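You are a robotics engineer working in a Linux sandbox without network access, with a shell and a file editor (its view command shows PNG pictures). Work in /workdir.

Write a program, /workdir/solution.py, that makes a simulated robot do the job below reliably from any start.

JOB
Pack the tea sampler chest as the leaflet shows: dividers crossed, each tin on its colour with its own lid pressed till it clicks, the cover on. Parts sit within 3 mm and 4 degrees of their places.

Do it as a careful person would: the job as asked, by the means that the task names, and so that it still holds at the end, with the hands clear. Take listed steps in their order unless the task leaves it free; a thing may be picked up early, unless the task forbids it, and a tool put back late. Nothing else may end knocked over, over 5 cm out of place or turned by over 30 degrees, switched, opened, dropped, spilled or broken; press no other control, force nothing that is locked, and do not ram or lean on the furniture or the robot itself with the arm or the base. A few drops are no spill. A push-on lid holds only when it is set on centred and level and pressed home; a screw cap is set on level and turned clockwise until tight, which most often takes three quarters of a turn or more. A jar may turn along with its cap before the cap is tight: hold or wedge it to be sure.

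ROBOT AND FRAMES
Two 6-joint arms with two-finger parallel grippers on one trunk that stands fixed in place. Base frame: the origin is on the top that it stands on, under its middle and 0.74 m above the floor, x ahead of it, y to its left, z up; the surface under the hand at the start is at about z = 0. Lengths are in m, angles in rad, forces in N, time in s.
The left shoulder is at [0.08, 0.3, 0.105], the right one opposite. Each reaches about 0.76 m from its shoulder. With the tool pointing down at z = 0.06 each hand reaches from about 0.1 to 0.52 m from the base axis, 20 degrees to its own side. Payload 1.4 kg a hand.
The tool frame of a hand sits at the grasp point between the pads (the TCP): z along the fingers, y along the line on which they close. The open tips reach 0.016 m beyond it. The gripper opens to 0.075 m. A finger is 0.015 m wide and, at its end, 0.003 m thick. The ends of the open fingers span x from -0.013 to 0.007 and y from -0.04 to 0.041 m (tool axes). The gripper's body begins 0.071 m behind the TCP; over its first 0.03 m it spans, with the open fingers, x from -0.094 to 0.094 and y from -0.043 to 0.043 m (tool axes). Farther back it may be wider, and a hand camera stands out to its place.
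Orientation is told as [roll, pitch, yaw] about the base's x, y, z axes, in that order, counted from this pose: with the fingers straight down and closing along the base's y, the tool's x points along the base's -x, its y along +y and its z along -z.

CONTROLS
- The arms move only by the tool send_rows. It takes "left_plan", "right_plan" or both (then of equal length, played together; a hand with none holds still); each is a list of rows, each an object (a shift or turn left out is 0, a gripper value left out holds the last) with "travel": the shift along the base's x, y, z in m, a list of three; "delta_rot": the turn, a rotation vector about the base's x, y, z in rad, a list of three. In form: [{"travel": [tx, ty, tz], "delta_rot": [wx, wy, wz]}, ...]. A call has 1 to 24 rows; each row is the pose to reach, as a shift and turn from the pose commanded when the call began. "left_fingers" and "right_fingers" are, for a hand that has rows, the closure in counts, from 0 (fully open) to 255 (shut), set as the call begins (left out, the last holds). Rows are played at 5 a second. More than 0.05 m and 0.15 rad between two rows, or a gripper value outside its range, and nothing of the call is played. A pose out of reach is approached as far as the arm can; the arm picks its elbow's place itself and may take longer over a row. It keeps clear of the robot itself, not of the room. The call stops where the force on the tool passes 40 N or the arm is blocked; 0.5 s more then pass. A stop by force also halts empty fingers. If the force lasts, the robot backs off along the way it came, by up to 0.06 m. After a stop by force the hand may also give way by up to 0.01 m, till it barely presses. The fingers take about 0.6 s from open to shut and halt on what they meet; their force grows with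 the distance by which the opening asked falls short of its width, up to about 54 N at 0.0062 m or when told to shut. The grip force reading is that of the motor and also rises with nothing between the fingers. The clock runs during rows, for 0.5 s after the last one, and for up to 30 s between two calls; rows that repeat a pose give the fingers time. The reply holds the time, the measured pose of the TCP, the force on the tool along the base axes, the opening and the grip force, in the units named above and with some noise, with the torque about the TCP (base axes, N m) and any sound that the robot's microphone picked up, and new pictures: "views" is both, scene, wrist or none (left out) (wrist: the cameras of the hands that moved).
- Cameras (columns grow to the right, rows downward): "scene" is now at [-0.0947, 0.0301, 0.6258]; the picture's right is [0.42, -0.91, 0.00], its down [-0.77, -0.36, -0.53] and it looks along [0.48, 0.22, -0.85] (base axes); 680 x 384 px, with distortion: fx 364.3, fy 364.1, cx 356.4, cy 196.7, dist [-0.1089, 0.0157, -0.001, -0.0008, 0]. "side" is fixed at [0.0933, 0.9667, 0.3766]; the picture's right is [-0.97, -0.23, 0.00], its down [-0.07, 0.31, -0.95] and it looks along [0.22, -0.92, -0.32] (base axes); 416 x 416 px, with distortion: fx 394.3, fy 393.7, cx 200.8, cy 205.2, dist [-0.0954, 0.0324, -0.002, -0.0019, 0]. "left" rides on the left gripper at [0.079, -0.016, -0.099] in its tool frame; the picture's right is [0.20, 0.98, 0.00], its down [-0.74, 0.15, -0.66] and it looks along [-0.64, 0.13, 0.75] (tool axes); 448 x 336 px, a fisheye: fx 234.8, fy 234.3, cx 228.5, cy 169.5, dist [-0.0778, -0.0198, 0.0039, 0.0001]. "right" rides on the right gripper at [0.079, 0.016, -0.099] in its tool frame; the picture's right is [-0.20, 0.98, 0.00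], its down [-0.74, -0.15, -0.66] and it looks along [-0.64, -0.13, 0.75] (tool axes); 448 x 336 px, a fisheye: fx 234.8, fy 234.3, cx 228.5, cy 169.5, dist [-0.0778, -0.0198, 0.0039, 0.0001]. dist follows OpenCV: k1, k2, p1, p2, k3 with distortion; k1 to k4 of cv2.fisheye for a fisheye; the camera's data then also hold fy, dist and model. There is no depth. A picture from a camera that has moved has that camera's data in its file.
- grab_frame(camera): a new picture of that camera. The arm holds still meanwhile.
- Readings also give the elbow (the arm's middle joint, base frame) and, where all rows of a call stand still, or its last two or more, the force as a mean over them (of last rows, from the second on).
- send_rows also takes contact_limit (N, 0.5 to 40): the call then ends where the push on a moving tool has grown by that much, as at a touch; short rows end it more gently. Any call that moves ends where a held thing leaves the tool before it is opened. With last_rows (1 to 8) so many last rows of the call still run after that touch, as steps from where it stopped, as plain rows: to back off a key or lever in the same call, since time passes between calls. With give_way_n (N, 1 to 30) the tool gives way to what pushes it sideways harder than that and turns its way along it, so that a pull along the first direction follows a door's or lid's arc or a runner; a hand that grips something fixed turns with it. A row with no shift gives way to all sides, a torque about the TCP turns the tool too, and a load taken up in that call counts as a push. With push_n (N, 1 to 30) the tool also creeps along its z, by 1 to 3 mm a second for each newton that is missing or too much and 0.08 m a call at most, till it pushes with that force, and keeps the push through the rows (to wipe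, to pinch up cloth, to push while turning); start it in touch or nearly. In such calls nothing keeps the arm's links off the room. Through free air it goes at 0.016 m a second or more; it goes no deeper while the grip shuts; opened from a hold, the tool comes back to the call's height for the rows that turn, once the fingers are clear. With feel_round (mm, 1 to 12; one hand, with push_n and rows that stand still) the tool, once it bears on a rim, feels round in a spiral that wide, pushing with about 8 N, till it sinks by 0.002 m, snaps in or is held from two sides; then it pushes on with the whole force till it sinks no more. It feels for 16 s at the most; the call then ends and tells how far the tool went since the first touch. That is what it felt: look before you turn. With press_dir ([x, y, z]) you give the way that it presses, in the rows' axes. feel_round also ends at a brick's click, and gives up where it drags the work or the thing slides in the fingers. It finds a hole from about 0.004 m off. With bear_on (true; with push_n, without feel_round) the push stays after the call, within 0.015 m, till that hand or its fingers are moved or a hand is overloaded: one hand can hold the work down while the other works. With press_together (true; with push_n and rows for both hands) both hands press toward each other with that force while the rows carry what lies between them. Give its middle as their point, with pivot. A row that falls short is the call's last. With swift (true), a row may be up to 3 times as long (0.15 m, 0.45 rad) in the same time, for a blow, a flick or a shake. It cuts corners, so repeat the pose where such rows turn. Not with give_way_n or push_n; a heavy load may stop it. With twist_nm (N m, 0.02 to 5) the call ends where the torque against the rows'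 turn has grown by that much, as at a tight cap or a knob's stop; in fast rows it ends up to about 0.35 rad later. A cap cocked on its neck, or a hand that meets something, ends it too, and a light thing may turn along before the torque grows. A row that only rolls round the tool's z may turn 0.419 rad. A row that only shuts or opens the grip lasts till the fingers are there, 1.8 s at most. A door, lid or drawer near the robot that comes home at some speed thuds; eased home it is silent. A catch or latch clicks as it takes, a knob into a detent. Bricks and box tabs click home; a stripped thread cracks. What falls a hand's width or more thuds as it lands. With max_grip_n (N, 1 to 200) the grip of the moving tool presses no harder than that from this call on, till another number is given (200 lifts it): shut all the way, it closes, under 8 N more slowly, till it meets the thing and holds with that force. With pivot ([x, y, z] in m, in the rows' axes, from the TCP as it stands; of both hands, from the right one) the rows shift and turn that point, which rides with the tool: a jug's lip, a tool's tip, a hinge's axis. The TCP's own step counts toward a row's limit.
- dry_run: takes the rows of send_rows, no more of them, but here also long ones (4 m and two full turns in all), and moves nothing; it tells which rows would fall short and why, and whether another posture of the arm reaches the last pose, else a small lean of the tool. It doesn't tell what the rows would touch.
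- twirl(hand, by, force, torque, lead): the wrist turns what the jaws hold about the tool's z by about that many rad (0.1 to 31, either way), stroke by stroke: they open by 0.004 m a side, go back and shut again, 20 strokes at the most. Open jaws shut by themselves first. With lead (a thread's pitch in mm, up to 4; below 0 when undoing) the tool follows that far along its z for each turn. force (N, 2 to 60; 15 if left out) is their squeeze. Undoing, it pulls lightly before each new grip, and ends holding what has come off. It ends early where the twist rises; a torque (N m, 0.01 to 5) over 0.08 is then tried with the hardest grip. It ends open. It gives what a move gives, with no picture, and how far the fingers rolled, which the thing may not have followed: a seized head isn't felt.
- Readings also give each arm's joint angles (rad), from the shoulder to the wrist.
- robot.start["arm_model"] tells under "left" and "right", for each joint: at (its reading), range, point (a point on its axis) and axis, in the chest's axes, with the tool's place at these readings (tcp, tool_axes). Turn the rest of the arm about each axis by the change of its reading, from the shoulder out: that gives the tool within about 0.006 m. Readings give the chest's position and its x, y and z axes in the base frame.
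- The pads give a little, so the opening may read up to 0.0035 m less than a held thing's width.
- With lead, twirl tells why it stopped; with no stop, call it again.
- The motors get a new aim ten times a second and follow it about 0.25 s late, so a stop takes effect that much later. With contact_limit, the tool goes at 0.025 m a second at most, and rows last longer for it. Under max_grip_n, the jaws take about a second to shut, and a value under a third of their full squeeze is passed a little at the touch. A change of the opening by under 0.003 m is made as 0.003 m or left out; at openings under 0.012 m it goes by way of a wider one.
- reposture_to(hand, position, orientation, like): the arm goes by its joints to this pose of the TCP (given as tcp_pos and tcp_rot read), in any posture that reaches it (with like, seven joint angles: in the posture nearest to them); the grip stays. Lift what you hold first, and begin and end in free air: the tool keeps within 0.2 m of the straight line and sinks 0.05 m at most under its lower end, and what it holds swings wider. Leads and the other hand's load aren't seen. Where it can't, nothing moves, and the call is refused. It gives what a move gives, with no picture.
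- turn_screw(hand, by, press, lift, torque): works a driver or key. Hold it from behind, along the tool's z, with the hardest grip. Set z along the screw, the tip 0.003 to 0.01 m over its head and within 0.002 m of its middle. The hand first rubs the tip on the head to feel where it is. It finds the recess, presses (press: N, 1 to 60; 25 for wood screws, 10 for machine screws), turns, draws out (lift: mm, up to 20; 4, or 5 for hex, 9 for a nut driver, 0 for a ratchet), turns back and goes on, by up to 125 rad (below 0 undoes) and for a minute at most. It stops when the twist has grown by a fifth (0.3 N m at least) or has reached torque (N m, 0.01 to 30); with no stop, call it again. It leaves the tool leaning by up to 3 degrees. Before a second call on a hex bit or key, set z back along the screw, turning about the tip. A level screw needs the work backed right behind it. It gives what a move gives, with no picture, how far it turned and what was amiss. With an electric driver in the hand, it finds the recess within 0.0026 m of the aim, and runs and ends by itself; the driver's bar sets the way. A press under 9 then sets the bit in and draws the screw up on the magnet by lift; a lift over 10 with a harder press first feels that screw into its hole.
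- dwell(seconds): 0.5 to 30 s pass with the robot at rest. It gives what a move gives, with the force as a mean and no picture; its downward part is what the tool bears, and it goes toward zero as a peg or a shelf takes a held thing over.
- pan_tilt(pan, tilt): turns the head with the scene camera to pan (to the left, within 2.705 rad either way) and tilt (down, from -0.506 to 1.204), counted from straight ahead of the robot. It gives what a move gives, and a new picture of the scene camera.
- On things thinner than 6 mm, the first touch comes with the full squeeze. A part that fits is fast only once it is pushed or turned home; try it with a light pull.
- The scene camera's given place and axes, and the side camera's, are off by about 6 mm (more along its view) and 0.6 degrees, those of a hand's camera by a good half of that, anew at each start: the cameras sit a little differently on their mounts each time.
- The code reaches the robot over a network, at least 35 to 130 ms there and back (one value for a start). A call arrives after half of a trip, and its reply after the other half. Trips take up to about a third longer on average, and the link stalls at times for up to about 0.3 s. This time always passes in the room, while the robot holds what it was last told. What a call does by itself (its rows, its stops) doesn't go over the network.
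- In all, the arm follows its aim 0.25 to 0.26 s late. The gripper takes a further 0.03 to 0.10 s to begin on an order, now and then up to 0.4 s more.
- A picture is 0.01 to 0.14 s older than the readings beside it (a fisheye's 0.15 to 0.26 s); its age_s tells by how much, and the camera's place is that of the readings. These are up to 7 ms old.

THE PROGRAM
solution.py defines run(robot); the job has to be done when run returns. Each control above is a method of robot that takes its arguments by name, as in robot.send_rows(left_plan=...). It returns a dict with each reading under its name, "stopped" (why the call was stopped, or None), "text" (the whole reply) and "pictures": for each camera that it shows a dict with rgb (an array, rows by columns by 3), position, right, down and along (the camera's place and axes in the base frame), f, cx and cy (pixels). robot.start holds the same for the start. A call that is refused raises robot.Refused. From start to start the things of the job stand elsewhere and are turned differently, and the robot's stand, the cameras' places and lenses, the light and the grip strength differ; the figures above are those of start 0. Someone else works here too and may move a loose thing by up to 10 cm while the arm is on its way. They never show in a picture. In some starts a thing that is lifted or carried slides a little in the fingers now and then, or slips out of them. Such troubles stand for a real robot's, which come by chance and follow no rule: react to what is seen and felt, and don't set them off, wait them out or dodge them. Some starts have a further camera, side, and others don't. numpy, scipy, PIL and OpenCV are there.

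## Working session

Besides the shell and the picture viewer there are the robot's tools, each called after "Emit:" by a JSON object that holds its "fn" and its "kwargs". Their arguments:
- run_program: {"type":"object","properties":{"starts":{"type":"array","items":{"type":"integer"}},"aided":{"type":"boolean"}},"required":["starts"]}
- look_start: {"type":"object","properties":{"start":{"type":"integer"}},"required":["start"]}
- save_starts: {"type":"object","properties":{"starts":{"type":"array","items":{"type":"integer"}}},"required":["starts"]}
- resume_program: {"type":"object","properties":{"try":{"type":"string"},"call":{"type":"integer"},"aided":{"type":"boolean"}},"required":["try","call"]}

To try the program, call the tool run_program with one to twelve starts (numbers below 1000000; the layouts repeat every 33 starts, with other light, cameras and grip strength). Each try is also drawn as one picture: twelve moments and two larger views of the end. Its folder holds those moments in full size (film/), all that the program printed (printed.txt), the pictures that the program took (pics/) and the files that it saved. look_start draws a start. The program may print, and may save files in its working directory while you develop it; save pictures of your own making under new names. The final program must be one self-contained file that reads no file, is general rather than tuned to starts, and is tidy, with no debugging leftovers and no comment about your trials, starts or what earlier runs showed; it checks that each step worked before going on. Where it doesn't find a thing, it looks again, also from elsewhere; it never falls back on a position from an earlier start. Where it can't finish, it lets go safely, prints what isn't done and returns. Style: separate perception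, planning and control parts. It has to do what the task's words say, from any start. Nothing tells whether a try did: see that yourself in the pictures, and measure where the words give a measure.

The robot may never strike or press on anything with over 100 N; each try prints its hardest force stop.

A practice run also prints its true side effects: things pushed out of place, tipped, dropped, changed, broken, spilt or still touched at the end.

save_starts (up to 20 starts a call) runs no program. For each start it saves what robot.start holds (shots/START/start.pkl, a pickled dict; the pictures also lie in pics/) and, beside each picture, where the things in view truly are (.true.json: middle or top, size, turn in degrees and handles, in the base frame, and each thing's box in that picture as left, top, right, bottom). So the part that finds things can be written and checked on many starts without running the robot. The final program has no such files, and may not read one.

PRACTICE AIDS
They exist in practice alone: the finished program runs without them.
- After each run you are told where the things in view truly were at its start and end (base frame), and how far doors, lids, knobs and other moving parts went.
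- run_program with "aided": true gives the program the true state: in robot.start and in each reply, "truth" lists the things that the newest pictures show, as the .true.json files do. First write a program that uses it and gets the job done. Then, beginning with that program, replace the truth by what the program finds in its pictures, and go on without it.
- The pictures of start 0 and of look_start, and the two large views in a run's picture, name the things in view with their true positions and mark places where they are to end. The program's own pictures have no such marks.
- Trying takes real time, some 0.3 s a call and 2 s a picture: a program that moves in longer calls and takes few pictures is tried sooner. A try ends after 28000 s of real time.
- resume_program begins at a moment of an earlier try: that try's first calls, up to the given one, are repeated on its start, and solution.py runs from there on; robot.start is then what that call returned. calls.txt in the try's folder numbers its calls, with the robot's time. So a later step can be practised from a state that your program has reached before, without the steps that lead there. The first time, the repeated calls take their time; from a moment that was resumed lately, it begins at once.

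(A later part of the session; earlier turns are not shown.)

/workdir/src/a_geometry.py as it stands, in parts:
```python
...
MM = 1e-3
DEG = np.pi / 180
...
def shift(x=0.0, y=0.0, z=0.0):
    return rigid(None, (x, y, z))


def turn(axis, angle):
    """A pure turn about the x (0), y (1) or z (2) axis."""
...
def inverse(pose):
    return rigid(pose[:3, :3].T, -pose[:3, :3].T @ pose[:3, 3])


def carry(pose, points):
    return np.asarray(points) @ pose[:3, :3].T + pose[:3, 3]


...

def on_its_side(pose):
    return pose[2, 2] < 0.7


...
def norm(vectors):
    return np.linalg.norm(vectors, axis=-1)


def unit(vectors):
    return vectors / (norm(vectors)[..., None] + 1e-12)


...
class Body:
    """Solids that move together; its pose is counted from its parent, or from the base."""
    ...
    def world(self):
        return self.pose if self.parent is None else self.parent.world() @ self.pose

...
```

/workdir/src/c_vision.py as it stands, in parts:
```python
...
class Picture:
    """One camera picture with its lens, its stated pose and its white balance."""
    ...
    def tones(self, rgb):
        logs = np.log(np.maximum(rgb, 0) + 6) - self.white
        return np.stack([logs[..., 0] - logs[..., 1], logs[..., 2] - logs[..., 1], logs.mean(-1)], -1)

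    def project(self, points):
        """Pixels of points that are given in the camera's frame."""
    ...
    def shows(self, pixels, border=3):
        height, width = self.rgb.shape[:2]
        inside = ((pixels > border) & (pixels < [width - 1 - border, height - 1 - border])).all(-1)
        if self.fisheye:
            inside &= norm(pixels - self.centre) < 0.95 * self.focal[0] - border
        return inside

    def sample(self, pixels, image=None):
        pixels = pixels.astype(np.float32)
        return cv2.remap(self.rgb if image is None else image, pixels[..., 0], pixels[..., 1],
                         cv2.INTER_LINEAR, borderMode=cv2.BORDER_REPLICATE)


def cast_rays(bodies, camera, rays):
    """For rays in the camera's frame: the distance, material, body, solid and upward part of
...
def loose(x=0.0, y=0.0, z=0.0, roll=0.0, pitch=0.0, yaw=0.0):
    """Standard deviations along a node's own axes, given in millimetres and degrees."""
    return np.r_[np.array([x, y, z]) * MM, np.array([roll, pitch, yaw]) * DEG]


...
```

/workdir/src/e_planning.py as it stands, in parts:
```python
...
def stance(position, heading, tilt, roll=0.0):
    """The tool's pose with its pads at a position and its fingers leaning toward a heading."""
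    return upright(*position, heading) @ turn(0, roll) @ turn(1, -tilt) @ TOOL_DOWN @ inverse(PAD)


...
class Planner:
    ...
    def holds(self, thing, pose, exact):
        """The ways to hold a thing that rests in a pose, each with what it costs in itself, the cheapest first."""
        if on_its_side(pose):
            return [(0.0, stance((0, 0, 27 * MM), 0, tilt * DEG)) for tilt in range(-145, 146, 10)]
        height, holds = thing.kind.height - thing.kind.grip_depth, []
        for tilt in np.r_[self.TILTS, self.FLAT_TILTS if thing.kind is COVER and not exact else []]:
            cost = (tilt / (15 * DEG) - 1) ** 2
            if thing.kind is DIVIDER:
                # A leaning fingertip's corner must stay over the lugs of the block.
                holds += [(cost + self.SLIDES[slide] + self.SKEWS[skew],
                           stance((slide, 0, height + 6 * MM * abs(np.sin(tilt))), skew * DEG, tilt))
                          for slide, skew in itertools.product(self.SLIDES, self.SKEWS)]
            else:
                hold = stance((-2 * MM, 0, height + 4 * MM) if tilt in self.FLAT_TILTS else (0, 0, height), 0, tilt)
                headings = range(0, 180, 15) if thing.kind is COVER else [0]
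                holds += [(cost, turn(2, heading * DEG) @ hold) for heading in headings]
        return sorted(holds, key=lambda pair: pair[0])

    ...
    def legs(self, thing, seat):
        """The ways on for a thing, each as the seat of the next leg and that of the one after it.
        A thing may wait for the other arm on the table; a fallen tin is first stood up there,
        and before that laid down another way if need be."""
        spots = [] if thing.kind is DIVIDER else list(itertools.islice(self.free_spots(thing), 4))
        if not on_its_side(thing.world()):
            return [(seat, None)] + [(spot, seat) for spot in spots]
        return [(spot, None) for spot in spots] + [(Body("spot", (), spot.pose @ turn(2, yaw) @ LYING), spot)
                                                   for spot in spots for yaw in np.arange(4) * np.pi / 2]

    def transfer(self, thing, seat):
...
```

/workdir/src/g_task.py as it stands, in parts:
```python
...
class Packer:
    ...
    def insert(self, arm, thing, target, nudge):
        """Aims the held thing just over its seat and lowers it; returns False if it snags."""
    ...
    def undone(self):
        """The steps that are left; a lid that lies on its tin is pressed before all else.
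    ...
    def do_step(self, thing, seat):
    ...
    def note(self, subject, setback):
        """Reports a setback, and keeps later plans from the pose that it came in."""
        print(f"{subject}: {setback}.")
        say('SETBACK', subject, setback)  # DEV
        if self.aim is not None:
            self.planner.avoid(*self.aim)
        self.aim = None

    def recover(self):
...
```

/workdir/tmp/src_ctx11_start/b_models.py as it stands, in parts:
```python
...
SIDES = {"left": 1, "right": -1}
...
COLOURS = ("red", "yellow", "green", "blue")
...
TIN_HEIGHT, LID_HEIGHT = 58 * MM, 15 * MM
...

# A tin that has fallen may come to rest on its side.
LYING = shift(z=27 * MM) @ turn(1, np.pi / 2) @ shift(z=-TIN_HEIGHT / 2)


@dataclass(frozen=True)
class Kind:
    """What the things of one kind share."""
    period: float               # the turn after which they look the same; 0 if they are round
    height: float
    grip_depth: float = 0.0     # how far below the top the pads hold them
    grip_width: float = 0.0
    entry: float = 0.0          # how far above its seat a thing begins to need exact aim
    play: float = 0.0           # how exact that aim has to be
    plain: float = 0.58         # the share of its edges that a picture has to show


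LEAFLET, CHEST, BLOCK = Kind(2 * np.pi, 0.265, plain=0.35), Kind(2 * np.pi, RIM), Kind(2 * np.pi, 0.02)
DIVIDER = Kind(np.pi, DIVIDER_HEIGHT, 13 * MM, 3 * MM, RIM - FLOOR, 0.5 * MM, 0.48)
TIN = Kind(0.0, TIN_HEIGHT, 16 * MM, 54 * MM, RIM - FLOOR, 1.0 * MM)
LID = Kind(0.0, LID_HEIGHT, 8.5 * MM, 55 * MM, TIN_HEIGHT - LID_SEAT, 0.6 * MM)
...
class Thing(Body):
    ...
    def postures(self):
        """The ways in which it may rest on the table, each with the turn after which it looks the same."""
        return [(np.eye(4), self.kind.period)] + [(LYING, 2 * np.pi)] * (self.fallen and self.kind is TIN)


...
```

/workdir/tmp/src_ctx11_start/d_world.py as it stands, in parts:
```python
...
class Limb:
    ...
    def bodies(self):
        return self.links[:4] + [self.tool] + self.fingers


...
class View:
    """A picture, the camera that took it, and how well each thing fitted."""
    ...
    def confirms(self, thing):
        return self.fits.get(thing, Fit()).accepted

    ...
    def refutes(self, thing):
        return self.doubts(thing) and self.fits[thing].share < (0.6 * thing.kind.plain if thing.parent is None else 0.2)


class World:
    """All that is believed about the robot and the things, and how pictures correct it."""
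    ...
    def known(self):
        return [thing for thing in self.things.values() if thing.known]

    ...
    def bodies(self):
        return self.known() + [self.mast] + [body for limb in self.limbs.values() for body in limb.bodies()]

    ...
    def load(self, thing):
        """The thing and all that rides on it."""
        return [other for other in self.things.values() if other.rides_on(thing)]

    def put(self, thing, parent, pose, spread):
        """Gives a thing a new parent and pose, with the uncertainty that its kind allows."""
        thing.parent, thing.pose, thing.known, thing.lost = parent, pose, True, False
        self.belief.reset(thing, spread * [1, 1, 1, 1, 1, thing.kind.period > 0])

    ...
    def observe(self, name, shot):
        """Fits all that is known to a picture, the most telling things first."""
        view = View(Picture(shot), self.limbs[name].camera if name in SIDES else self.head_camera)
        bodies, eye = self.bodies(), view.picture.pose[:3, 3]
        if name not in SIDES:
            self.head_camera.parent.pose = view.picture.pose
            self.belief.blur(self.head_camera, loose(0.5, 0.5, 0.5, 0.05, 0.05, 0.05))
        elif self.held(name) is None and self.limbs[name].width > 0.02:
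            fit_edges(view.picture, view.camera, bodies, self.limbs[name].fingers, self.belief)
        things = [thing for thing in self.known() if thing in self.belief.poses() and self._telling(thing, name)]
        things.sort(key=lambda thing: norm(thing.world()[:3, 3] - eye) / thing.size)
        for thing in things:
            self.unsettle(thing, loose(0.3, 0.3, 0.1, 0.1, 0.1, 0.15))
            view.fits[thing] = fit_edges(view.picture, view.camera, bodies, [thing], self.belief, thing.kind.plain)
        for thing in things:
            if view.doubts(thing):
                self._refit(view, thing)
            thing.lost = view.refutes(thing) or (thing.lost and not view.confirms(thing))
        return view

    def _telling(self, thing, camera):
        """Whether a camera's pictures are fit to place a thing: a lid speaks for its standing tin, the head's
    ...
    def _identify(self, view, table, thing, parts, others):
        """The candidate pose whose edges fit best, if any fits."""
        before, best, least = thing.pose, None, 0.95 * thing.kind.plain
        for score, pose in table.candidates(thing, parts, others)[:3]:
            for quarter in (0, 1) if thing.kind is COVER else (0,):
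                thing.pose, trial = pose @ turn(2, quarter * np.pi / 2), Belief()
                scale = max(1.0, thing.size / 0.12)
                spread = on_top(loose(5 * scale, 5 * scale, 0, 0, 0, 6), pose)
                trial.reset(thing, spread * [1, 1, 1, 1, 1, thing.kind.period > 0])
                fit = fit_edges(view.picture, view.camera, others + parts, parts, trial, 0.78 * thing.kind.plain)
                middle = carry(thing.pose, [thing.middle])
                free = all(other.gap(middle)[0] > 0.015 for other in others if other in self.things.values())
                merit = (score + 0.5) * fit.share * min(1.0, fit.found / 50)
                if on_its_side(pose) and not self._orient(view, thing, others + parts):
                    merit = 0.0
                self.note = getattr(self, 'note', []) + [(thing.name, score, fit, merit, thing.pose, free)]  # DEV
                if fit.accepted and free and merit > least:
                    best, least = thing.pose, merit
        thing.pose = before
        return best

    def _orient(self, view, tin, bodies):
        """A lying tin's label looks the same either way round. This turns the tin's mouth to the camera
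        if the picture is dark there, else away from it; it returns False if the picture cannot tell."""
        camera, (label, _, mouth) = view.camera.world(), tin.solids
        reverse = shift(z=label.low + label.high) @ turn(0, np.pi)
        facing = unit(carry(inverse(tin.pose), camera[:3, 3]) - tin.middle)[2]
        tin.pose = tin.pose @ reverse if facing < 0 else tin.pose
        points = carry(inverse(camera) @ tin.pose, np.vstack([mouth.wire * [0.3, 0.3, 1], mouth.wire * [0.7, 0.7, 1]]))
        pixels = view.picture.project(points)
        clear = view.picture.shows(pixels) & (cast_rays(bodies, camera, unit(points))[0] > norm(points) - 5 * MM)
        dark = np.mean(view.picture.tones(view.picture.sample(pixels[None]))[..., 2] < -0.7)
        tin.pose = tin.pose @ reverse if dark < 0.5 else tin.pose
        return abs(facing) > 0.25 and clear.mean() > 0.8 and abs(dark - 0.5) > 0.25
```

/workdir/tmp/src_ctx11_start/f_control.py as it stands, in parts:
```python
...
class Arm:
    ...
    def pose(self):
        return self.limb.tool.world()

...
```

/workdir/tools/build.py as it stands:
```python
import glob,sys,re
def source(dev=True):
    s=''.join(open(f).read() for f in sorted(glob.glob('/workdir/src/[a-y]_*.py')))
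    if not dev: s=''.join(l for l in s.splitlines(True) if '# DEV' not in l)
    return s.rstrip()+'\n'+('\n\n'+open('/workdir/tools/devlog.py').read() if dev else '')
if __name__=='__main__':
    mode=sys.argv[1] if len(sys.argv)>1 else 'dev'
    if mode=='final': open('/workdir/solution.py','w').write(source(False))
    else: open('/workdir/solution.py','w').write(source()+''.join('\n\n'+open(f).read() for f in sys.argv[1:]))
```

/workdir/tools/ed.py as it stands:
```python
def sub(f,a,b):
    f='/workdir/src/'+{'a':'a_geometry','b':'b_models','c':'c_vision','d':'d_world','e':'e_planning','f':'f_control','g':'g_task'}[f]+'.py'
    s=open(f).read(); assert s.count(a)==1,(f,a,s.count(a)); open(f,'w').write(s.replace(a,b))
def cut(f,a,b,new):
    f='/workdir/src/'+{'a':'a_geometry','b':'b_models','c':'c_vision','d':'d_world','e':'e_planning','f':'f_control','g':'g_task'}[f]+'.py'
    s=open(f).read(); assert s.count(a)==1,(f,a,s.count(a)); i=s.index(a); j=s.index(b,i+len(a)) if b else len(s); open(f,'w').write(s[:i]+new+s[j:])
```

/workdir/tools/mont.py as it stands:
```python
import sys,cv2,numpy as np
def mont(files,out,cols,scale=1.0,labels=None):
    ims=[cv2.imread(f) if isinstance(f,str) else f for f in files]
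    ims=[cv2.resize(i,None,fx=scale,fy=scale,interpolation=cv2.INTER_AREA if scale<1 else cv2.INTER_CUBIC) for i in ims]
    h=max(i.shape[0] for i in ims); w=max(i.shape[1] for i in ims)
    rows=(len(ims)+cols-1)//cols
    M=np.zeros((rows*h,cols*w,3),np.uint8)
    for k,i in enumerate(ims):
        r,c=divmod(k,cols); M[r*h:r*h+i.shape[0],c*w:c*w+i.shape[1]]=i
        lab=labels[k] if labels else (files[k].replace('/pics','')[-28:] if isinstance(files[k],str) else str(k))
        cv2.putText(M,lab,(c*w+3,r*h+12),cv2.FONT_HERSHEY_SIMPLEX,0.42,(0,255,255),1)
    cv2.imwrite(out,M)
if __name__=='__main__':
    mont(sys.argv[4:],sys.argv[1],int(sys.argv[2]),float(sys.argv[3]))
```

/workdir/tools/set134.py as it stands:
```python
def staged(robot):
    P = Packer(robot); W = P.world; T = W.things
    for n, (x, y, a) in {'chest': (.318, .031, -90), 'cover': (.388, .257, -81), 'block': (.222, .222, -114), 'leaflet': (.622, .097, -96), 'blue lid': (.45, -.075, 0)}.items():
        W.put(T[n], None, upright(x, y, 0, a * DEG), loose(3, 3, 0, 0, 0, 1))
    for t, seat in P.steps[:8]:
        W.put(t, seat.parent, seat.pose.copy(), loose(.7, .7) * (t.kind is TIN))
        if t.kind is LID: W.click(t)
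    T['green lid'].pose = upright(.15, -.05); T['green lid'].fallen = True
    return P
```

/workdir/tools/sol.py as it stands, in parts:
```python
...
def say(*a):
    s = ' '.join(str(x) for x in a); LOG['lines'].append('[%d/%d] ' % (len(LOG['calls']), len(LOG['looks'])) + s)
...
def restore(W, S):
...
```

View /workdir/runs/047_start134/film.png

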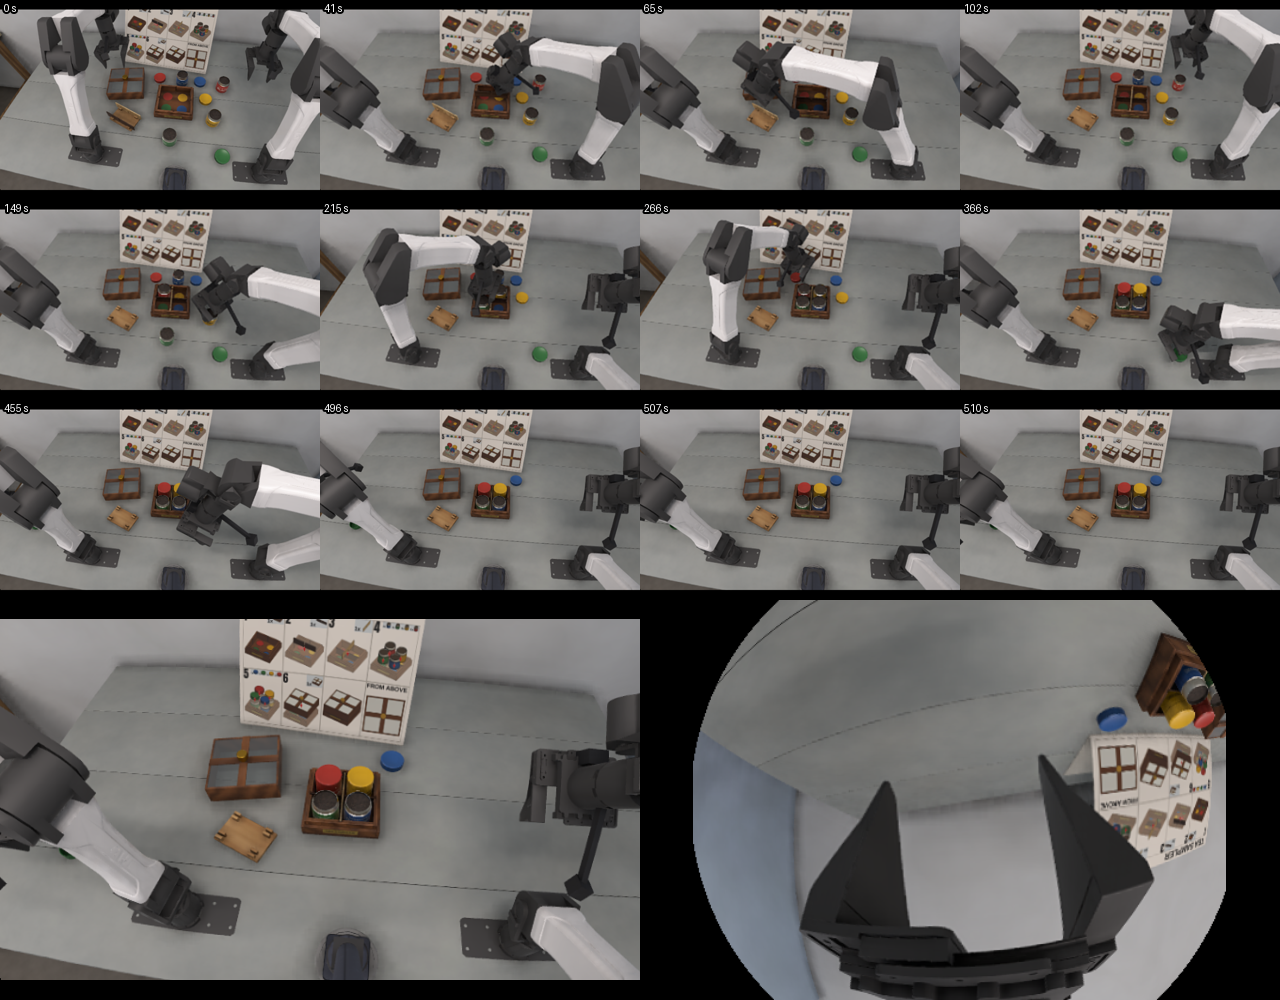

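```bash
cd /workdir; head -20 runs/047_start134/notes.txt | cut -c1-200; grep -n 'pan_tilt' runs/046_start134/calls.txt; ls runs/046_start134/pics | grep png | sort -n | head -8 | tr '\n' ' '; head -8 runs/046_start134/calls.txt;  sed -n '276,290p' runs/046_start134/calls.txt | tr '\n' ';'
```

```text
[6/1]       look scene lea=93/93 che=283/303 cov=651/732 blo=169/185 bt=83/96 gt=82/96 yl=57/68 rl=63/70 bl=86/93
[7/2]       look right che=132/145 cov=36/39 bt=40/45 yl=63/69 rl=28/30 bl=93/96
[7/2]   survey ['green lid']
[9/2]       TEXT heard: thud
[11/3]       look scene lea=25/25 che=40/43 cov=79/80 blo=131/158 gt=34/39
[12/4]       look left che=235/259 gt=89/100 bt=77/86 rl=58/66 yl=58/69 bl=42/54
[12/4]   survey ['green lid']
[18/5]       look scene lea=79/84 che=186/231 cov=636/733 blo=166/185 bt=77/89 gt=82/97 yl!29/54 rl=64/71 bl!0/24
[19/6]       look right che=236/288 cov=365/529 blo=116/181 bt=22/25 gt=52/58 yl=24/28 bl=89/96
[19/6]   survey ['green lid']
[22/7]       look scene lea=59/62 che=201/241 cov=647/733 blo=172/187 bt=45/72 gt=80/97 yl=27/33 rl=65/71
[23/8]       look right che=216/278 cov=462/578 blo=81/95 bt=76/87 gt=45/63 yl=61/70 rl=57/66
[23/8]   survey ['green lid']
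[29/9]       look scene lea=18/18 che=108/118 cov=199/223 blo=164/190 gt=46/54 rl=18/24
[29/9]   survey []
[33/10]       look scene lea=93/93 che=283/305 cov=641/733 blo=170/189 bt=85/97 gt=80/97 yl=57/68 rl=64/71 bl=86/93
[33/11]       look left gl=83/87
[36/12]       look scene lea=93/93 che=284/305 cov=641/733 blo=170/188 bt=82/97 gt=81/97 yl=57/68 rl=65/71 bl=86/93
[36/13]       look left gl=89/92
[39/14]       look scene lea=93/93 che=280/304 cov=651/733 blo=171/188 bt=80/93 gt=79/97 yl=58/68 rl=63/71 bl=85/93 gl=29/30
5:5 11.7 s pan_tilt
284:284 380.1 s pan_tilt
000_left.png 000_right.png 000_scene.png 000_side.png 006_scene.png 011_right.png 011_scene.png 014_right.png 1 3.6 s dry_run
2 8.2 s send_rows
3 8.2 s dry_run
4 10.6 s send_rows
5 11.7 s pan_tilt
6 13.0 s dry_run
7 18.4 s send_rows
8 20.1 s send_rows
276 367.6 s send_rows;277 369.0 s send_rows;278 371.6 s send_rows;279 372.3 s send_rows;280 372.8 s dry_run;281 374.9 s send_rows;282 374.9 s dry_run;283 379.1 s send_rows;284 380.1 s pan_tilt;285 381.4 s dry_run;286 386.8 s send_rows;287 389.9 s send_rows;288 390.7 s send_rows;289 391.2 s dry_run;290 392.8 s send_rows;
```

Emit:
{"fn": "resume_program", "kwargs": {"try": "046_start134", "call": 283, "aided": true}}

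```text
start 134: the program ran to its end; ended at 459 s after 48 calls; force stops 0; side effects: none; picture: runs/048_start134/film.png
truly, at the start (base frame, m): sampler chest middle [0.317, 0.031, 0.021], turned -89.0 degrees; dark divider middle [0.196, 0.234, 0.025], turned -113.0 degrees; pale divider middle [0.244, 0.214, 0.025], turned -113.0 degrees; red tea tin middle [0.428, -0.176, 0.029], turned -4.0 degrees; yellow tea tin middle [0.25, -0.129, 0.029], turned 175.0 degrees; green tea tin middle [0.151, 0.034, 0.029], turned 106.0 degrees; blue tea tin middle [0.44, 0.009, 0.029], turned -172.0 degrees; chest cover middle [0.388, 0.257, 0.035], turned -81.0 degrees; red tin lid middle [0.451, 0.114, 0.008], turned 31.0 degrees; yellow tin lid middle [0.352, -0.101, 0.008], turned -94.0 degrees; green tin lid middle [0.107, -0.162, 0.008], turned -44.0 degrees; blue tin lid middle [0.45, -0.075, 0.008], turned -107.0 degrees; divider block middle [0.22, 0.224, 0.01], turned -113.0 degrees; leaflet middle [0.622, 0.097, 0.133], turned -96.0 degrees
truly, at the end (base frame, m): 
True [132.4 -55.4   0. ]
True [133.1 -54.8   0. ]
calls 47 looks 21 cpu 7 t 457.9
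```

```bash
cd /workdir; cat > tmp/h1.py <<'E'
import sys; sys.path.insert(0,'/workdir/tools')
from dv import *
out=[];ims=[]
ang=np.arange(0,2*np.pi,10*DEG); rad=np.c_[np.cos(ang),np.sin(ang),0*ang]
for pat in sys.argv[2:]:
  for d in sorted(glob.glob('/workdir/runs/'+pat)):
    if not os.path.exists(d+'/log.pkl'): continue
    L=pickle.load(open(d+'/log.pkl','rb')); W=World(L['start'])
    for i,(name,shot,b,call,a) in enumerate(L['looks']):
        if name=='scene' and i%10: continue
        restore(W,a); cam=(W.limbs[name].camera if name in SIDES else W.head_camera).world(); pic=None
        for t in W.known():
            if t.kind is not LID or t.parent is not None or t.lost: continue
            eye=carry(inverse(t.world()),cam[:3,3]); dist=norm(eye)
            if name!='scene' and dist>0.3: continue
            pic=pic or Picture(shot)
            def samp(p):
                q=carry(inverse(cam)@t.world(),p*MM); px=pic.project(q)
                ok=pic.shows(px)&(cast_rays(W.bodies(),cam,unit(q))[0]>norm(q)-5*MM)
                return pic.tones(pic.sample(px[None]))[0,:,2],ok,px
            rings={r:samp(rad*r+[0,0,15]) for r in (0,8,14,19,22,24,26)}
            if np.mean([v[1].mean() for v in rings.values()])<0.9: continue
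            front=rad@unit(eye*[1,1,0])
            wall=samp(rad[front>0.6]*27.5+[0,0,7])
            out.append(dict(run=d[-12:],i=i,cam=name,lid=t.name,dist=dist,el=np.arcsin(eye[2]/dist)/DEG,rings={r:v[0] for r,v in rings.items()},front=front,wall=wall[0]))
            c=rings[0][2][0]; h=40*MM/dist*pic.focal[0]
            M=np.float32([[40/h,0,40-c[0]*40/h],[0,40/h,40-c[1]*40/h]]); out[-1]['im']=cv2.warpAffine(pic.rgb[:,:,::-1].astype('uint8'),M,(80,80),flags=cv2.INTER_CUBIC)
pickle.dump(out,open(sys.argv[1],'wb')); print(len(out))
E
python3 tmp/h1.py tmp/up.pkl '041*' '040*' & python3 tmp/h1.py tmp/down.pkl '048*' '047*'; wait; cat > tmp/h2.py <<'E'
import sys; sys.path.insert(0,'/workdir/tools')
from dv import *
U=pickle.load(open('/workdir/tmp/up.pkl','rb')); D=[d for d in pickle.load(open('/workdir/tmp/down.pkl','rb')) if d['lid']=='green lid']
def f(d):
    R=d['rings']; face=np.r_[R[8],R[14],R[19]]
    return np.array([np.median(face)-np.median(d['wall']), np.median(R[22])-np.median(R[26]), face.std(), np.median(R[22][d['front']>.5])-np.median(R[26][d['front']>.5]), np.median(R[22][d['front']<-.5])-np.median(R[26][d['front']<-.5])])
for d in D: print(d['run'],d['cam'],'%.2f %.0f'%(d['dist'],d['el']),f(d))
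for cam in (0,1):
  for c in COLOURS:
    F=np.array([f(d) for d in U if (d['cam']=='scene')==cam and d['lid'].startswith(c)])
    print(cam,c,len(F),np.percentile(F,1,axis=0),np.median(F,axis=0),np.percentile(F,99,axis=0))
rng=np.random.default_rng(0); S=D[:24]+[U[i] for i in rng.permutation(len(U))[:48]]
mont([s['im'] for s in S],'/workdir/tmp/m.png',12,1.2,['%.2f'%f(s)[0] for s in S])
E
python3 tmp/h2.py
```

```text
18
954
048_start134 left 0.27 55 [ 0.17 -0.48  0.22 -0.1  -0.93]
048_start134 left 0.22 49 [-0.06 -0.58  0.26 -0.07 -1.16]
048_start134 right 0.25 56 [ 0.07 -0.48  0.27 -0.1  -1.36]
048_start134 right 0.22 49 [ 0.03 -0.51  0.35 -0.08 -1.28]
048_start134 right 0.26 57 [ 0.76 -0.29  0.47 -0.06 -1.64]
048_start134 right 0.22 50 [ 0.55 -0.91  0.52 -0.04 -1.68]
048_start134 left 0.26 56 [ 0.46 -0.47  0.45 -0.04 -1.71]
048_start134 left 0.22 49 [ 0.34 -0.87  0.51 -0.08 -2.03]
048_start134 right 0.26 56 [-0.04 -0.41  0.2  -0.18 -0.87]
048_start134 right 0.22 49 [-0.03 -0.46  0.23 -0.09 -0.98]
047_start134 left 0.27 56 [ 0.23 -0.58  0.31 -0.1  -1.39]
047_start134 left 0.22 49 [ 0.17 -0.82  0.39 -0.11 -1.35]
047_start134 left 0.26 56 [ 0.35 -0.44  0.39 -0.03 -1.64]
047_start134 left 0.22 50 [ 0.31 -0.82  0.46  0.03 -1.6 ]
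047_start134 left 0.26 56 [-0.07 -0.45  0.2  -0.17 -0.87]
047_start134 left 0.22 49 [-0.16 -0.49  0.22 -0.16 -1.04]
0 red 229 [ 0.02 -0.25  0.01 -0.18 -0.41] [ 0.52 -0.14  0.04 -0.   -0.28] [ 1.27  0.01  0.19  0.43 -0.06]
0 yellow 195 [ 0.04 -0.18  0.02 -0.2  -0.27] [ 0.52 -0.09  0.05 -0.03 -0.08] [1.14 0.01 0.16 0.27 0.04]
0 green 193 [ 0.06 -0.24  0.02 -0.17 -0.4 ] [ 0.5  -0.13  0.05 -0.01 -0.27] [ 1.12 -0.    0.16  0.38 -0.04]
0 blue 254 [ 0.07 -0.23  0.02 -0.15 -0.37] [ 0.5  -0.11  0.04 -0.01 -0.22] [ 1.01  0.07  0.12  0.32 -0.03]
1 red 16 [ 0.14 -0.17  0.03 -0.19 -0.32] [ 0.41 -0.11  0.03 -0.09 -0.22] [ 0.69 -0.05  0.2   0.07  0.22]
1 yellow 23 [ 0.21 -0.13  0.02 -0.22 -0.01] [ 0.37 -0.07  0.06 -0.16  0.08] [ 0.55 -0.03  0.18 -0.02  0.24]
1 green 24 [ 0.19 -0.17  0.03 -0.17 -0.27] [ 0.43 -0.11  0.04 -0.11 -0.18] [ 0.62 -0.05  0.15 -0.01  0.18]
1 blue 20 [ 0.28 -0.13  0.02 -0.14 -0.32] [ 0.48 -0.08  0.03 -0.05 -0.2 ] [ 0.81 -0.04  0.15  0.07  0.19]
```

View /workdir/tmp/m.png

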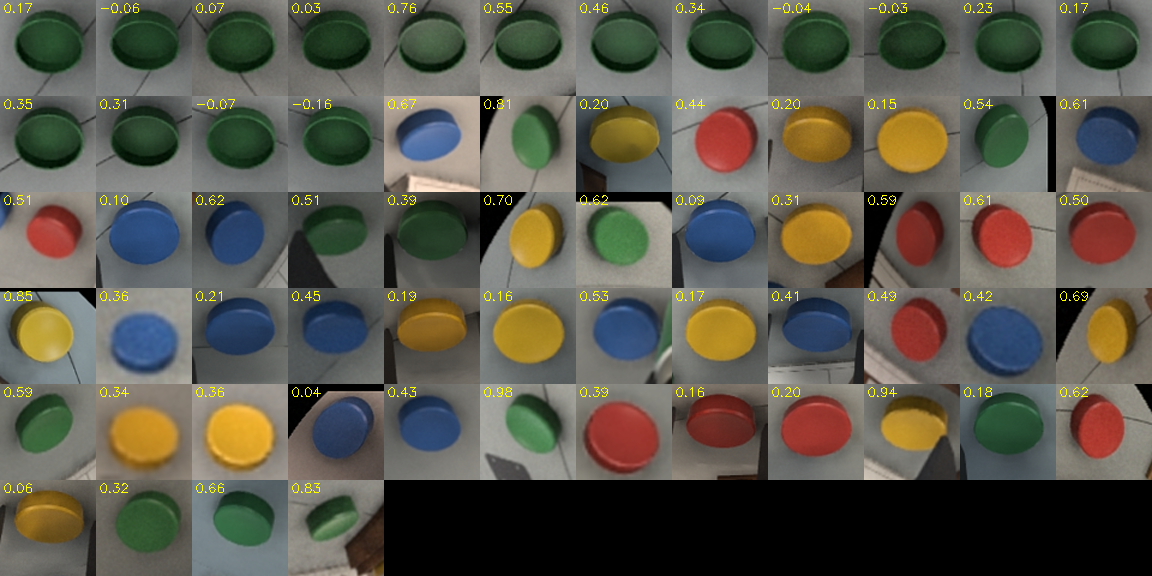

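```bash
cd /workdir; cat > tmp/h3.py <<'E'
import sys; sys.path.insert(0,'/workdir/tools')
from dv import *
U=pickle.load(open('/workdir/tmp/up.pkl','rb')); D=[d for d in pickle.load(open('/workdir/tmp/down.pkl','rb')) if d['lid']=='green lid']
def f(d):
    R=d['rings']; far=d['front']<-.6; near=d['front']>.6
    return np.array([np.median(R[r][far])-np.median(R[q][s]) for r,q,s in ((22,8,near),(19,8,near),(22,22,near),(19,19,near),(22,14,near))])
for d in D: print(d['run'],d['cam'],'%.2f %.0f'%(d['dist'],d['el']),f(d))
for cam in (0,1):
  for c in COLOURS:
    F=np.array([f(d) for d in U if (d['cam']=='scene')==cam and d['lid'].startswith(c)])
    print(cam,c,len(F),F.min(0),np.percentile(F,1,axis=0),np.median(F,axis=0))
print(np.percentile([d['el'] for d in U if d['cam']!='scene' and d['dist']<.22],[0,5,25,50,75,95,100]))
E
python3 tmp/h3.py
```

```text
048_start134 left 0.27 55 [-0.77 -0.67 -0.67 -0.59 -0.72]
048_start134 left 0.22 49 [-0.7  -0.63 -0.62 -0.55 -0.69]
048_start134 right 0.25 56 [-1.07 -0.9  -0.94 -0.82 -1.08]
048_start134 right 0.22 49 [-0.92 -0.9  -0.77 -0.85 -0.9 ]
048_start134 right 0.26 57 [-1.75 -1.62 -1.78 -1.63 -1.77]
048_start134 right 0.22 50 [-1.54 -1.48 -1.58 -1.52 -1.56]
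048_start134 left 0.26 56 [-1.61 -1.52 -1.59 -1.51 -1.62]
048_start134 left 0.22 49 [-1.6  -1.41 -1.51 -1.37 -1.58]
048_start134 right 0.26 56 [-0.7  -0.64 -0.5  -0.53 -0.65]
048_start134 right 0.22 49 [-0.65 -0.61 -0.48 -0.49 -0.6 ]
047_start134 left 0.27 56 [-1.29 -1.12 -1.18 -1.07 -1.26]
047_start134 left 0.22 49 [-1.16 -1.06 -1.15 -1.06 -1.19]
047_start134 left 0.26 56 [-1.47 -1.37 -1.37 -1.31 -1.47]
047_start134 left 0.22 50 [-1.44 -1.33 -1.38 -1.3  -1.44]
047_start134 left 0.26 56 [-0.58 -0.55 -0.43 -0.45 -0.56]
047_start134 left 0.22 49 [-0.62 -0.56 -0.45 -0.45 -0.6 ]
0 red 229 [-0.42 -0.45 -0.58 -0.65 -0.49] [-0.35 -0.38 -0.48 -0.54 -0.39] [-0.   -0.02 -0.01 -0.02 -0.  ]
0 yellow 195 [-0.45 -0.43 -0.63 -0.58 -0.54] [-0.41 -0.39 -0.53 -0.5  -0.48] [0.05 0.01 0.05 0.01 0.06]
0 green 193 [-0.38 -0.45 -0.55 -0.67 -0.45] [-0.36 -0.37 -0.49 -0.48 -0.39] [-0.01 -0.03 -0.03 -0.03 -0.01]
0 blue 254 [-0.35 -0.35 -0.44 -0.4  -0.36] [-0.28 -0.27 -0.4  -0.39 -0.34] [-0.02 -0.02 -0.03 -0.01 -0.01]
1 red 16 [-0.01 -0.03  0.03 -0.01  0.02] [-0.01 -0.03  0.04 -0.    0.02] [0.09 0.06 0.1  0.09 0.11]
1 yellow 23 [0.02 0.02 0.08 0.04 0.05] [0.04 0.02 0.09 0.05 0.06] [0.19 0.14 0.23 0.18 0.22]
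1 green 24 [0.05 0.05 0.07 0.07 0.07] [0.06 0.05 0.07 0.07 0.07] [0.1  0.09 0.12 0.12 0.12]
1 blue 20 [-0.05 -0.06 -0.03 -0.04 -0.03] [-0.04 -0.05 -0.03 -0.03 -0.02] [0.04 0.05 0.07 0.08 0.06]
[17.24 26.89 37.41 44.27 53.35 62.36 66.63]
```

```bash
cd /workdir; cat > tmp/e4.py <<'E'
import sys; sys.path.insert(0,'/workdir/tools')
from ed import *
sub('b','''# A tin that has fallen may come to rest on its side.
LYING = shift(z=27 * MM) @ turn(1, np.pi / 2) @ shift(z=-TIN_HEIGHT / 2)


''','')
sub('b','''    plain: float = 0.58         # the share of its edges that a picture has to show
''','''    plain: float = 0.58         # the share of its edges that a picture has to show

    def lying(self):
        """The pose of a round thing that rests on its side."""
        return shift(z=self.grip_width / 2) @ turn(1, np.pi / 2) @ shift(z=-self.height / 2)
''')
sub('b','''        return [(np.eye(4), self.kind.period)] + [(LYING, 2 * np.pi)] * (self.fallen and self.kind is TIN)
''','''        return [(np.eye(4), self.kind.period)] + [(self.kind.lying(), 2 * np.pi)] * (self.fallen and not self.kind.period)
''')
sub('a','''def on_its_side(pose):
    return pose[2, 2] < 0.7
''','''def toppled(pose):
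    return pose[2, 2] < 0.7


def on_its_side(pose):
    return abs(pose[2, 2]) < 0.7
''')
sub('e','''        if on_its_side(pose):
            return [(0.0, stance((0, 0, 27 * MM), 0, tilt * DEG)) for tilt in range(-145, 146, 10)]
''','''        if toppled(pose):
            return [(0.0, stance((0, 0, 0.46 * thing.kind.height), 0, tilt * DEG)) for tilt in range(-145, 146, 10)]
''')
sub('e','''        A thing may wait for the other arm on the table; a fallen tin is first stood up there,
        and before that laid down another way if need be."""''','''        A thing may wait for the other arm on the table; a toppled tin or lid is first stood up there,
        and before that laid on its side another way if need be."""''')
sub('e','''        if not on_its_side(thing.world()):
''','''        if not toppled(thing.world()):
''')
sub('e','''        return [(spot, None) for spot in spots] + [(Body("spot", (), spot.pose @ turn(2, yaw) @ LYING), spot)
                                                   for spot in spots for yaw in np.arange(4) * np.pi / 2]
''','''        lying = [turn(2, yaw) @ thing.kind.lying() for yaw in np.arange(4) * np.pi / 2]
        return ([(spot, None) for spot in spots]
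                + [(Body("spot", (), spot.pose @ posture), spot) for spot in spots for posture in lying])
''')
sub('d','''                if on_its_side(pose) and not self._orient(view, thing, others + parts):
''','''                if thing.kind is TIN and toppled(pose) and not self._orient_tin(view, thing, others + parts):
''')
sub('d','''    def _orient(self, view, tin, bodies):''','''    def _orient_tin(self, view, tin, bodies):''')
sub('d','''            thing.lost = view.refutes(thing) or (thing.lost and not view.confirms(thing))
''','''            thing.lost = view.refutes(thing) or (thing.lost and not view.confirms(thing))
            if thing.kind is LID and thing.fallen and thing.parent is None and name in SIDES and view.confirms(thing):
                self._orient_lid(view, thing, bodies)
''')
s=open('/workdir/src/d_world.py').read().rstrip()+'''

    def _orient_lid(self, view, lid, bodies):
        """A lid's outline is the same either way up, but from near by its hollow shows as a dark far wall."""
        camera, place = view.camera.world(), carry(lid.world(), lid.middle)
        x, y, z = place - camera[:3, 3]
        angles = np.arctan2(y, x) + np.linspace(-0.8, 0.8, 15)
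        arc = np.c_[np.cos(angles), np.sin(angles), 0 * angles]
        points = carry(inverse(camera), place + np.vstack([arc * 25 * MM + [0, 0, 2 * MM], arc * -8 * MM + [0, 0, 7 * MM]]))
        pixels = view.picture.project(points)
        clear = view.picture.shows(pixels) & (cast_rays(bodies, camera, unit(points))[2] == bodies.index(lid))
        wall, middle = np.median(view.picture.sample(pixels[None]).max(-1).reshape(2, -1), axis=1)
        say('      hollow', lid.name, round(wall / middle, 2), round(clear.mean(), 2), round(norm(points[0]), 2), round(np.arctan2(-z, np.hypot(x, y)) / DEG)); self.hollow = (wall / middle, clear.mean(), norm(points[0]), np.arctan2(-z, np.hypot(x, y)) / DEG)  # DEV
        if (clear.all() and norm(points[0]) < 0.3 and not on_its_side(lid.pose)
                and (wall < 0.7 * middle) != toppled(lid.pose)):
            self.put(lid, None, lid.pose @ shift(z=LID_HEIGHT) @ turn(0, np.pi), loose(2, 2))


'''
open('/workdir/src/d_world.py','w').write(s)
E
python3 tmp/e4.py; cat > tmp/h4.py <<'E'
import sys; sys.path.insert(0,'/workdir/tools')
from dv import *
out=[]
for pat in sys.argv[1:]:
  for d in sorted(glob.glob('/workdir/runs/'+pat)):
    if not os.path.exists(d+'/log.pkl'): continue
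    L=pickle.load(open(d+'/log.pkl','rb')); W=World(L['start'])
    for i,(name,shot,b,call,a) in enumerate(L['looks']):
        if name=='scene': continue
        restore(W,a); cam=W.limbs[name].camera; v=None
        for t in W.known():
            if t.kind is not LID or t.parent is not None or t.lost or norm(t.world()[:3,3]-cam.world()[:3,3])>.3: continue
            v=v or View(Picture(shot),cam)
            W._orient_lid(v,t,W.bodies())
            if W.hollow[1]==1: out.append((*W.hollow,t.name,d[-12:],i))
out.sort(); print(len(out))
for o in out[:18]: print('%.2f %.1f %.2f %.0f'%o[:4],*o[4:])
print(np.percentile([o[0] for o in out],[1,5,50,95]))
E
python3 tmp/h4.py '048*' '047*' & python3 tmp/h4.py '041*' '040*' > tmp/o.txt; wait; cat tmp/o.txt
```

```text
16
0.24 1.0 0.26 56 green lid 048_start134 10
0.26 1.0 0.26 55 green lid 048_start134 14
0.26 1.0 0.22 48 green lid 048_start134 12
0.28 1.0 0.27 55 green lid 047_start134 14
0.29 1.0 0.23 48 green lid 047_start134 16
0.29 1.0 0.23 48 green lid 048_start134 16
0.35 1.0 0.27 56 green lid 047_start134 10
0.39 1.0 0.23 48 green lid 047_start134 12
0.42 1.0 0.26 55 green lid 048_start134 6
0.43 1.0 0.22 48 green lid 048_start134 8
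0.54 1.0 0.27 55 green lid 048_start134 2
0.54 1.0 0.23 48 green lid 048_start134 4
0.56 1.0 0.26 55 green lid 048_start134 18
0.59 1.0 0.23 47 green lid 048_start134 20
0.59 1.0 0.23 48 green lid 047_start134 20
0.60 1.0 0.27 55 green lid 047_start134 18
[0.24 0.26 0.41 0.59]
880
0.67 1.0 0.16 41 yellow lid 041_start104 83
0.69 1.0 0.15 35 yellow lid 041_start104 84
0.70 1.0 0.14 51 yellow lid /040_start94 86
0.71 1.0 0.15 45 green lid 041_start111 95
0.72 1.0 0.15 45 green lid 041_start104 96
0.72 1.0 0.15 49 blue lid /040_start91 118
0.73 1.0 0.15 45 red lid 041_start106 82
0.74 1.0 0.15 45 blue lid /040_start96 106
0.74 1.0 0.16 50 red lid 041_start106 81
0.75 1.0 0.15 35 yellow lid 041_start111 83
0.75 1.0 0.30 35 green lid /040_start96 44
0.75 1.0 0.17 51 red lid /040_start92 72
0.75 1.0 0.15 45 green lid 040_start101 99
0.76 1.0 0.30 36 green lid /040_start96 41
0.76 1.0 0.29 34 green lid /040_start96 42
0.76 1.0 0.15 44 yellow lid /040_start91 94
0.76 1.0 0.15 44 green lid 041_start108 98
0.76 1.0 0.15 45 green lid 041_start109 100
[0.75 0.81 1.01 1.1 ]/workdir/tools/sol.py:1144: RuntimeWarning: divide by zero encountered in scalar divide
  say('      hollow', lid.name, round(wall / middle, 2), round(clear.mean(), 2), round(norm(points[0]), 2), round(np.arctan2(-z, np.hypot(x, y)) / DEG)); self.hollow = (wall / middle, clear.mean(), norm(points[0]), np.arctan2(-z, np.hypot(x, y)) / DEG)  # DEV
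/workdir/tools/sol.py:1144: RuntimeWarning: invalid value encountered in scalar divide
  say('      hollow', lid.name, round(wall / middle, 2), round(clear.mean(), 2), round(norm(points[0]), 2), round(np.arctan2(-z, np.hypot(x, y)) / DEG)); self.hollow = (wall / middle, clear.mean(), norm(points[0]), np.arctan2(-z, np.hypot(x, y)) / DEG)  # DEV
```

```bash
cd /workdir; cat > tmp/e5.py <<'E'
import sys; sys.path.insert(0,'/workdir/tools')
from ed import *
sub('d','''        if (clear.all() and norm(points[0]) < 0.3 and not on_its_side(lid.pose)
                and (wall < 0.7 * middle) != toppled(lid.pose)):
''','''        mistaken = wall > 0.8 * middle if toppled(lid.pose) else wall < 0.65 * middle
        if mistaken and clear.all() and norm(points[0]) < 0.3 and not on_its_side(lid.pose):
''')
E
python3 tmp/e5.py; cat > tmp/r2.py <<'E'
def steps(P, until, most=8):
    for k in range(most):
        thing, seat = P.undone()[0]
        if until(): break
        P.tries[thing] += 1
        try: P.do_step(thing, seat)
        except Setback as e: P.note(thing.name, e); P.recover()
def _run(robot):
    P = staged(robot); W = P.world; lid = W.things['green lid']
    steps(P, lambda: lid.clicked)
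E
python3 tools/build.py tools/set134.py tmp/r2.py
```

```text
(no output)
```

Emit:
{"fn": "resume_program", "kwargs": {"try": "046_start134", "call": 283, "aided": true}}

```text
start 134: the program ran to its end; ended at 613 s after 110 calls; force stops 0; side effects: none; picture: runs/049_start134/film.png
truly, at the start (base frame, m): sampler chest middle [0.317, 0.031, 0.021], turned -89.0 degrees; dark divider middle [0.196, 0.234, 0.025], turned -113.0 degrees; pale divider middle [0.244, 0.214, 0.025], turned -113.0 degrees; red tea tin middle [0.428, -0.176, 0.029], turned -4.0 degrees; yellow tea tin middle [0.25, -0.129, 0.029], turned 175.0 degrees; green tea tin middle [0.151, 0.034, 0.029], turned 106.0 degrees; blue tea tin middle [0.44, 0.009, 0.029], turned -172.0 degrees; chest cover middle [0.388, 0.257, 0.035], turned -81.0 degrees; red tin lid middle [0.451, 0.114, 0.008], turned 31.0 degrees; yellow tin lid middle [0.352, -0.101, 0.008], turned -94.0 degrees; green tin lid middle [0.107, -0.162, 0.008], turned -44.0 degrees; blue tin lid middle [0.45, -0.075, 0.008], turned -107.0 degrees; divider block middle [0.22, 0.224, 0.01], turned -113.0 degrees; leaflet middle [0.622, 0.097, 0.133], turned -96.0 degrees
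truly, at the end (base frame, m): sampler chest middle [0.317, 0.031, 0.021], turned -89.0 degrees; dark divider middle [0.317, 0.032, 0.025], turned -90.0 degrees; pale divider middle [0.317, 0.031, 0.025], turned -180.0 degrees; red tea tin middle [0.347, 0.063, 0.037], turned 57.0 degrees; yellow tea tin middle [0.348, -0.002, 0.037], turned -155.0 degrees; green tea tin middle [0.285, 0.064, 0.037], turned 167.0 degrees; blue tea tin middle [0.287, -0.001, 0.037], turned -171.0 degrees; chest cover middle [0.388, 0.257, 0.035], turned -81.0 degrees; red tin lid middle [0.347, 0.063, 0.063], turned 16.0 degrees; yellow tin lid middle [0.348, -0.002, 0.063], turned -108.0 degrees; green tin lid middle [0.163, -0.06, 0.028], turned 177.0 degrees; blue tin lid middle [0.45, -0.075, 0.008], turned -107.0 degrees; divider block middle [0.222, 0.222, 0.01], turned -114.0 degrees
tins off r 1.3 y 0.9 g 173.9 b 178.6
calls 109 looks 40 cpu 74 t 613.2
```

```bash
cd /workdir; grep -v ' home \| look \|lower\| aim ' runs/049_start134/notes.txt | cut -c1-170 | head -70
```

```text
[5/1]   survey []
[5/1] green lid left 20 1.0 seat [0.  0.  6.5] 0 0
[9/2]       hollow green lid 0.57 1.0 0.21 54
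[9/3] green lid right 145 4.9 spot [0.  0.  6.9] 180 90
[16/4]       hollow green lid 0.65 1.0 0.22 86
[19/5]       hollow green lid 0.36 1.0 0.15 83
[21/6]       hollow green lid 0.35 1.0 0.14 83
[27/7]   grip miss [ 1.2 -0.8 -1.6 -0.4 -0.7 -0.1]
[30/8]       truth gl [ 0.1 -0.7 -0.3] yaw 0 tilt 178/178
[34/10]       truth gl [0.3 1.2 0.6] yaw 0 tilt 90/90
[37/11]       truth gl [0.1 1.1 0.5] yaw 0 tilt 90/91
[39/12]       truth gl [-0.3  0.9  1.1] yaw 0 tilt 90/90
[39/12]   set [3.6 0.7 0.6] [ 4.4  1.   0.5  0.3 -1.7  1.2]
[39/12]   down [ 4.4  1.   0.5  0.3 -1.7  1.2]
[43/12]       hollow green lid 0.91 1.0 0.16 13
[43/13]       truth gl [-1.5 -1.2  1.1] yaw 0 tilt 91/94
[43/13]   left [ 6.3  1.8  1.7 -1.2 -0.   1.2] False
[43/13] green lid left 75 1.4 spot [0.  0.  6.9] 91 90
[49/14]       hollow green lid 1.32 1.0 0.21 58
[49/15]       truth gl [-1.   0.9  0.9] yaw 0 tilt 92/94
[52/15]       hollow green lid 1.14 1.0 0.16 43
[52/16]       truth gl [-0.8  0.8  0.8] yaw 0 tilt 92/94
[54/16]       hollow green lid 1.03 1.0 0.15 39
[54/17]       truth gl [-0.7  0.7  0.6] yaw 0 tilt 92/94
[54/17]   grip miss [ 0.2 -0.7 -2.8  0.  -0.1  0.2]
[57/18]       truth gl [-0.7  1.5  0.7] yaw 0 tilt 95/94
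[60/20]       truth gl [-0.4 -1.2 -0.2] yaw 0 tilt 90/90
[63/21]       truth gl [-0.7 -1.4  1.2] yaw 0 tilt 90/90
[65/22]       truth gl [-1.7 -1.2 -0. ] yaw 0 tilt 90/90
[65/22]   set [-0.1  0.6  1.4] [-0.   1.   0.5  0.1  0.  -0.1]
[65/22]   down [-0.   1.   0.5  0.1  0.  -0.1]
[69/23]       truth gl [30.4 -2.2 19.5] yaw 0 tilt 90/180
[69/23]   left [-38.3   2.7 -27.5 -23.5  87.8  23.5] False
[69/23] green lid left 20 0.7 seat [0.  0.  6.5] 0 0
[72/24]       hollow green lid 0.68 1.0 0.21 55
[72/25]       truth gl [-0.5 -0.4 -0.5] yaw 0 tilt 0/180
[75/25]       hollow green lid 0.59 1.0 0.16 41
[75/26]       truth gl [-0.5 -0.6 -0.5] yaw 0 tilt 180/180
[76/26] green lid left 145 3.6 spot [0.  0.  6.9] 180 90
[80/27]       hollow green lid 0.82 1.0 0.22 86
[80/28]       truth gl [-2.7  0.2 -0.5] yaw 0 tilt 0/180
[80/28] green lid left 20 0.8 seat [0.  0.  6.5] 0 0
[84/29]       hollow green lid 0.6 1.0 0.21 55
[84/30]       truth gl [-1.1 -0.2 -0.5] yaw 0 tilt 180/180
[84/30] green lid left 145 3.6 spot [0.  0.  6.9] 180 90
[88/31]       hollow green lid 0.74 1.0 0.22 86
[88/32]       truth gl [-2.3  0.2 -0.5] yaw 0 tilt 180/180
[91/32]       hollow green lid 0.46 1.0 0.16 83
[91/33]       truth gl [-2.2 -0.2 -0.5] yaw 0 tilt 180/180
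[93/33]       hollow green lid 0.52 1.0 0.14 84
[93/34]       truth gl [-1.8  0.5 -0.5] yaw 0 tilt 180/180
[93/34]   grip miss [ 0.5  0.6  0.1  0.  -0.   0.1]
[96/35]       truth gl [-1.4  0.5 -0.1] yaw 0 tilt 179/179
[100/37]       truth gl [-1.2 -0.   0.5] yaw 0 tilt 90/91
[103/38]       truth gl [-0.5 -2.4  0.1] yaw 0 tilt 90/91
[105/39]       truth gl [ 0.  -2.1 -0.5] yaw 0 tilt 90/91
[105/39]   set [ 0.4 -0.7  0.1] [ 0.3 -1.1 -0.   0.2  0.  -0. ]
[105/39]   down [ 0.3 -1.1 -0.   0.2  0.  -0. ]
[109/39]       hollow green lid 0.93 1.0 0.16 14
[109/40]       truth gl [-0.2 -2.  -0.5] yaw 0 tilt 90/94
[109/40]   left [-1.7 -1.3  0.  -0.   0.   0.4] False
```

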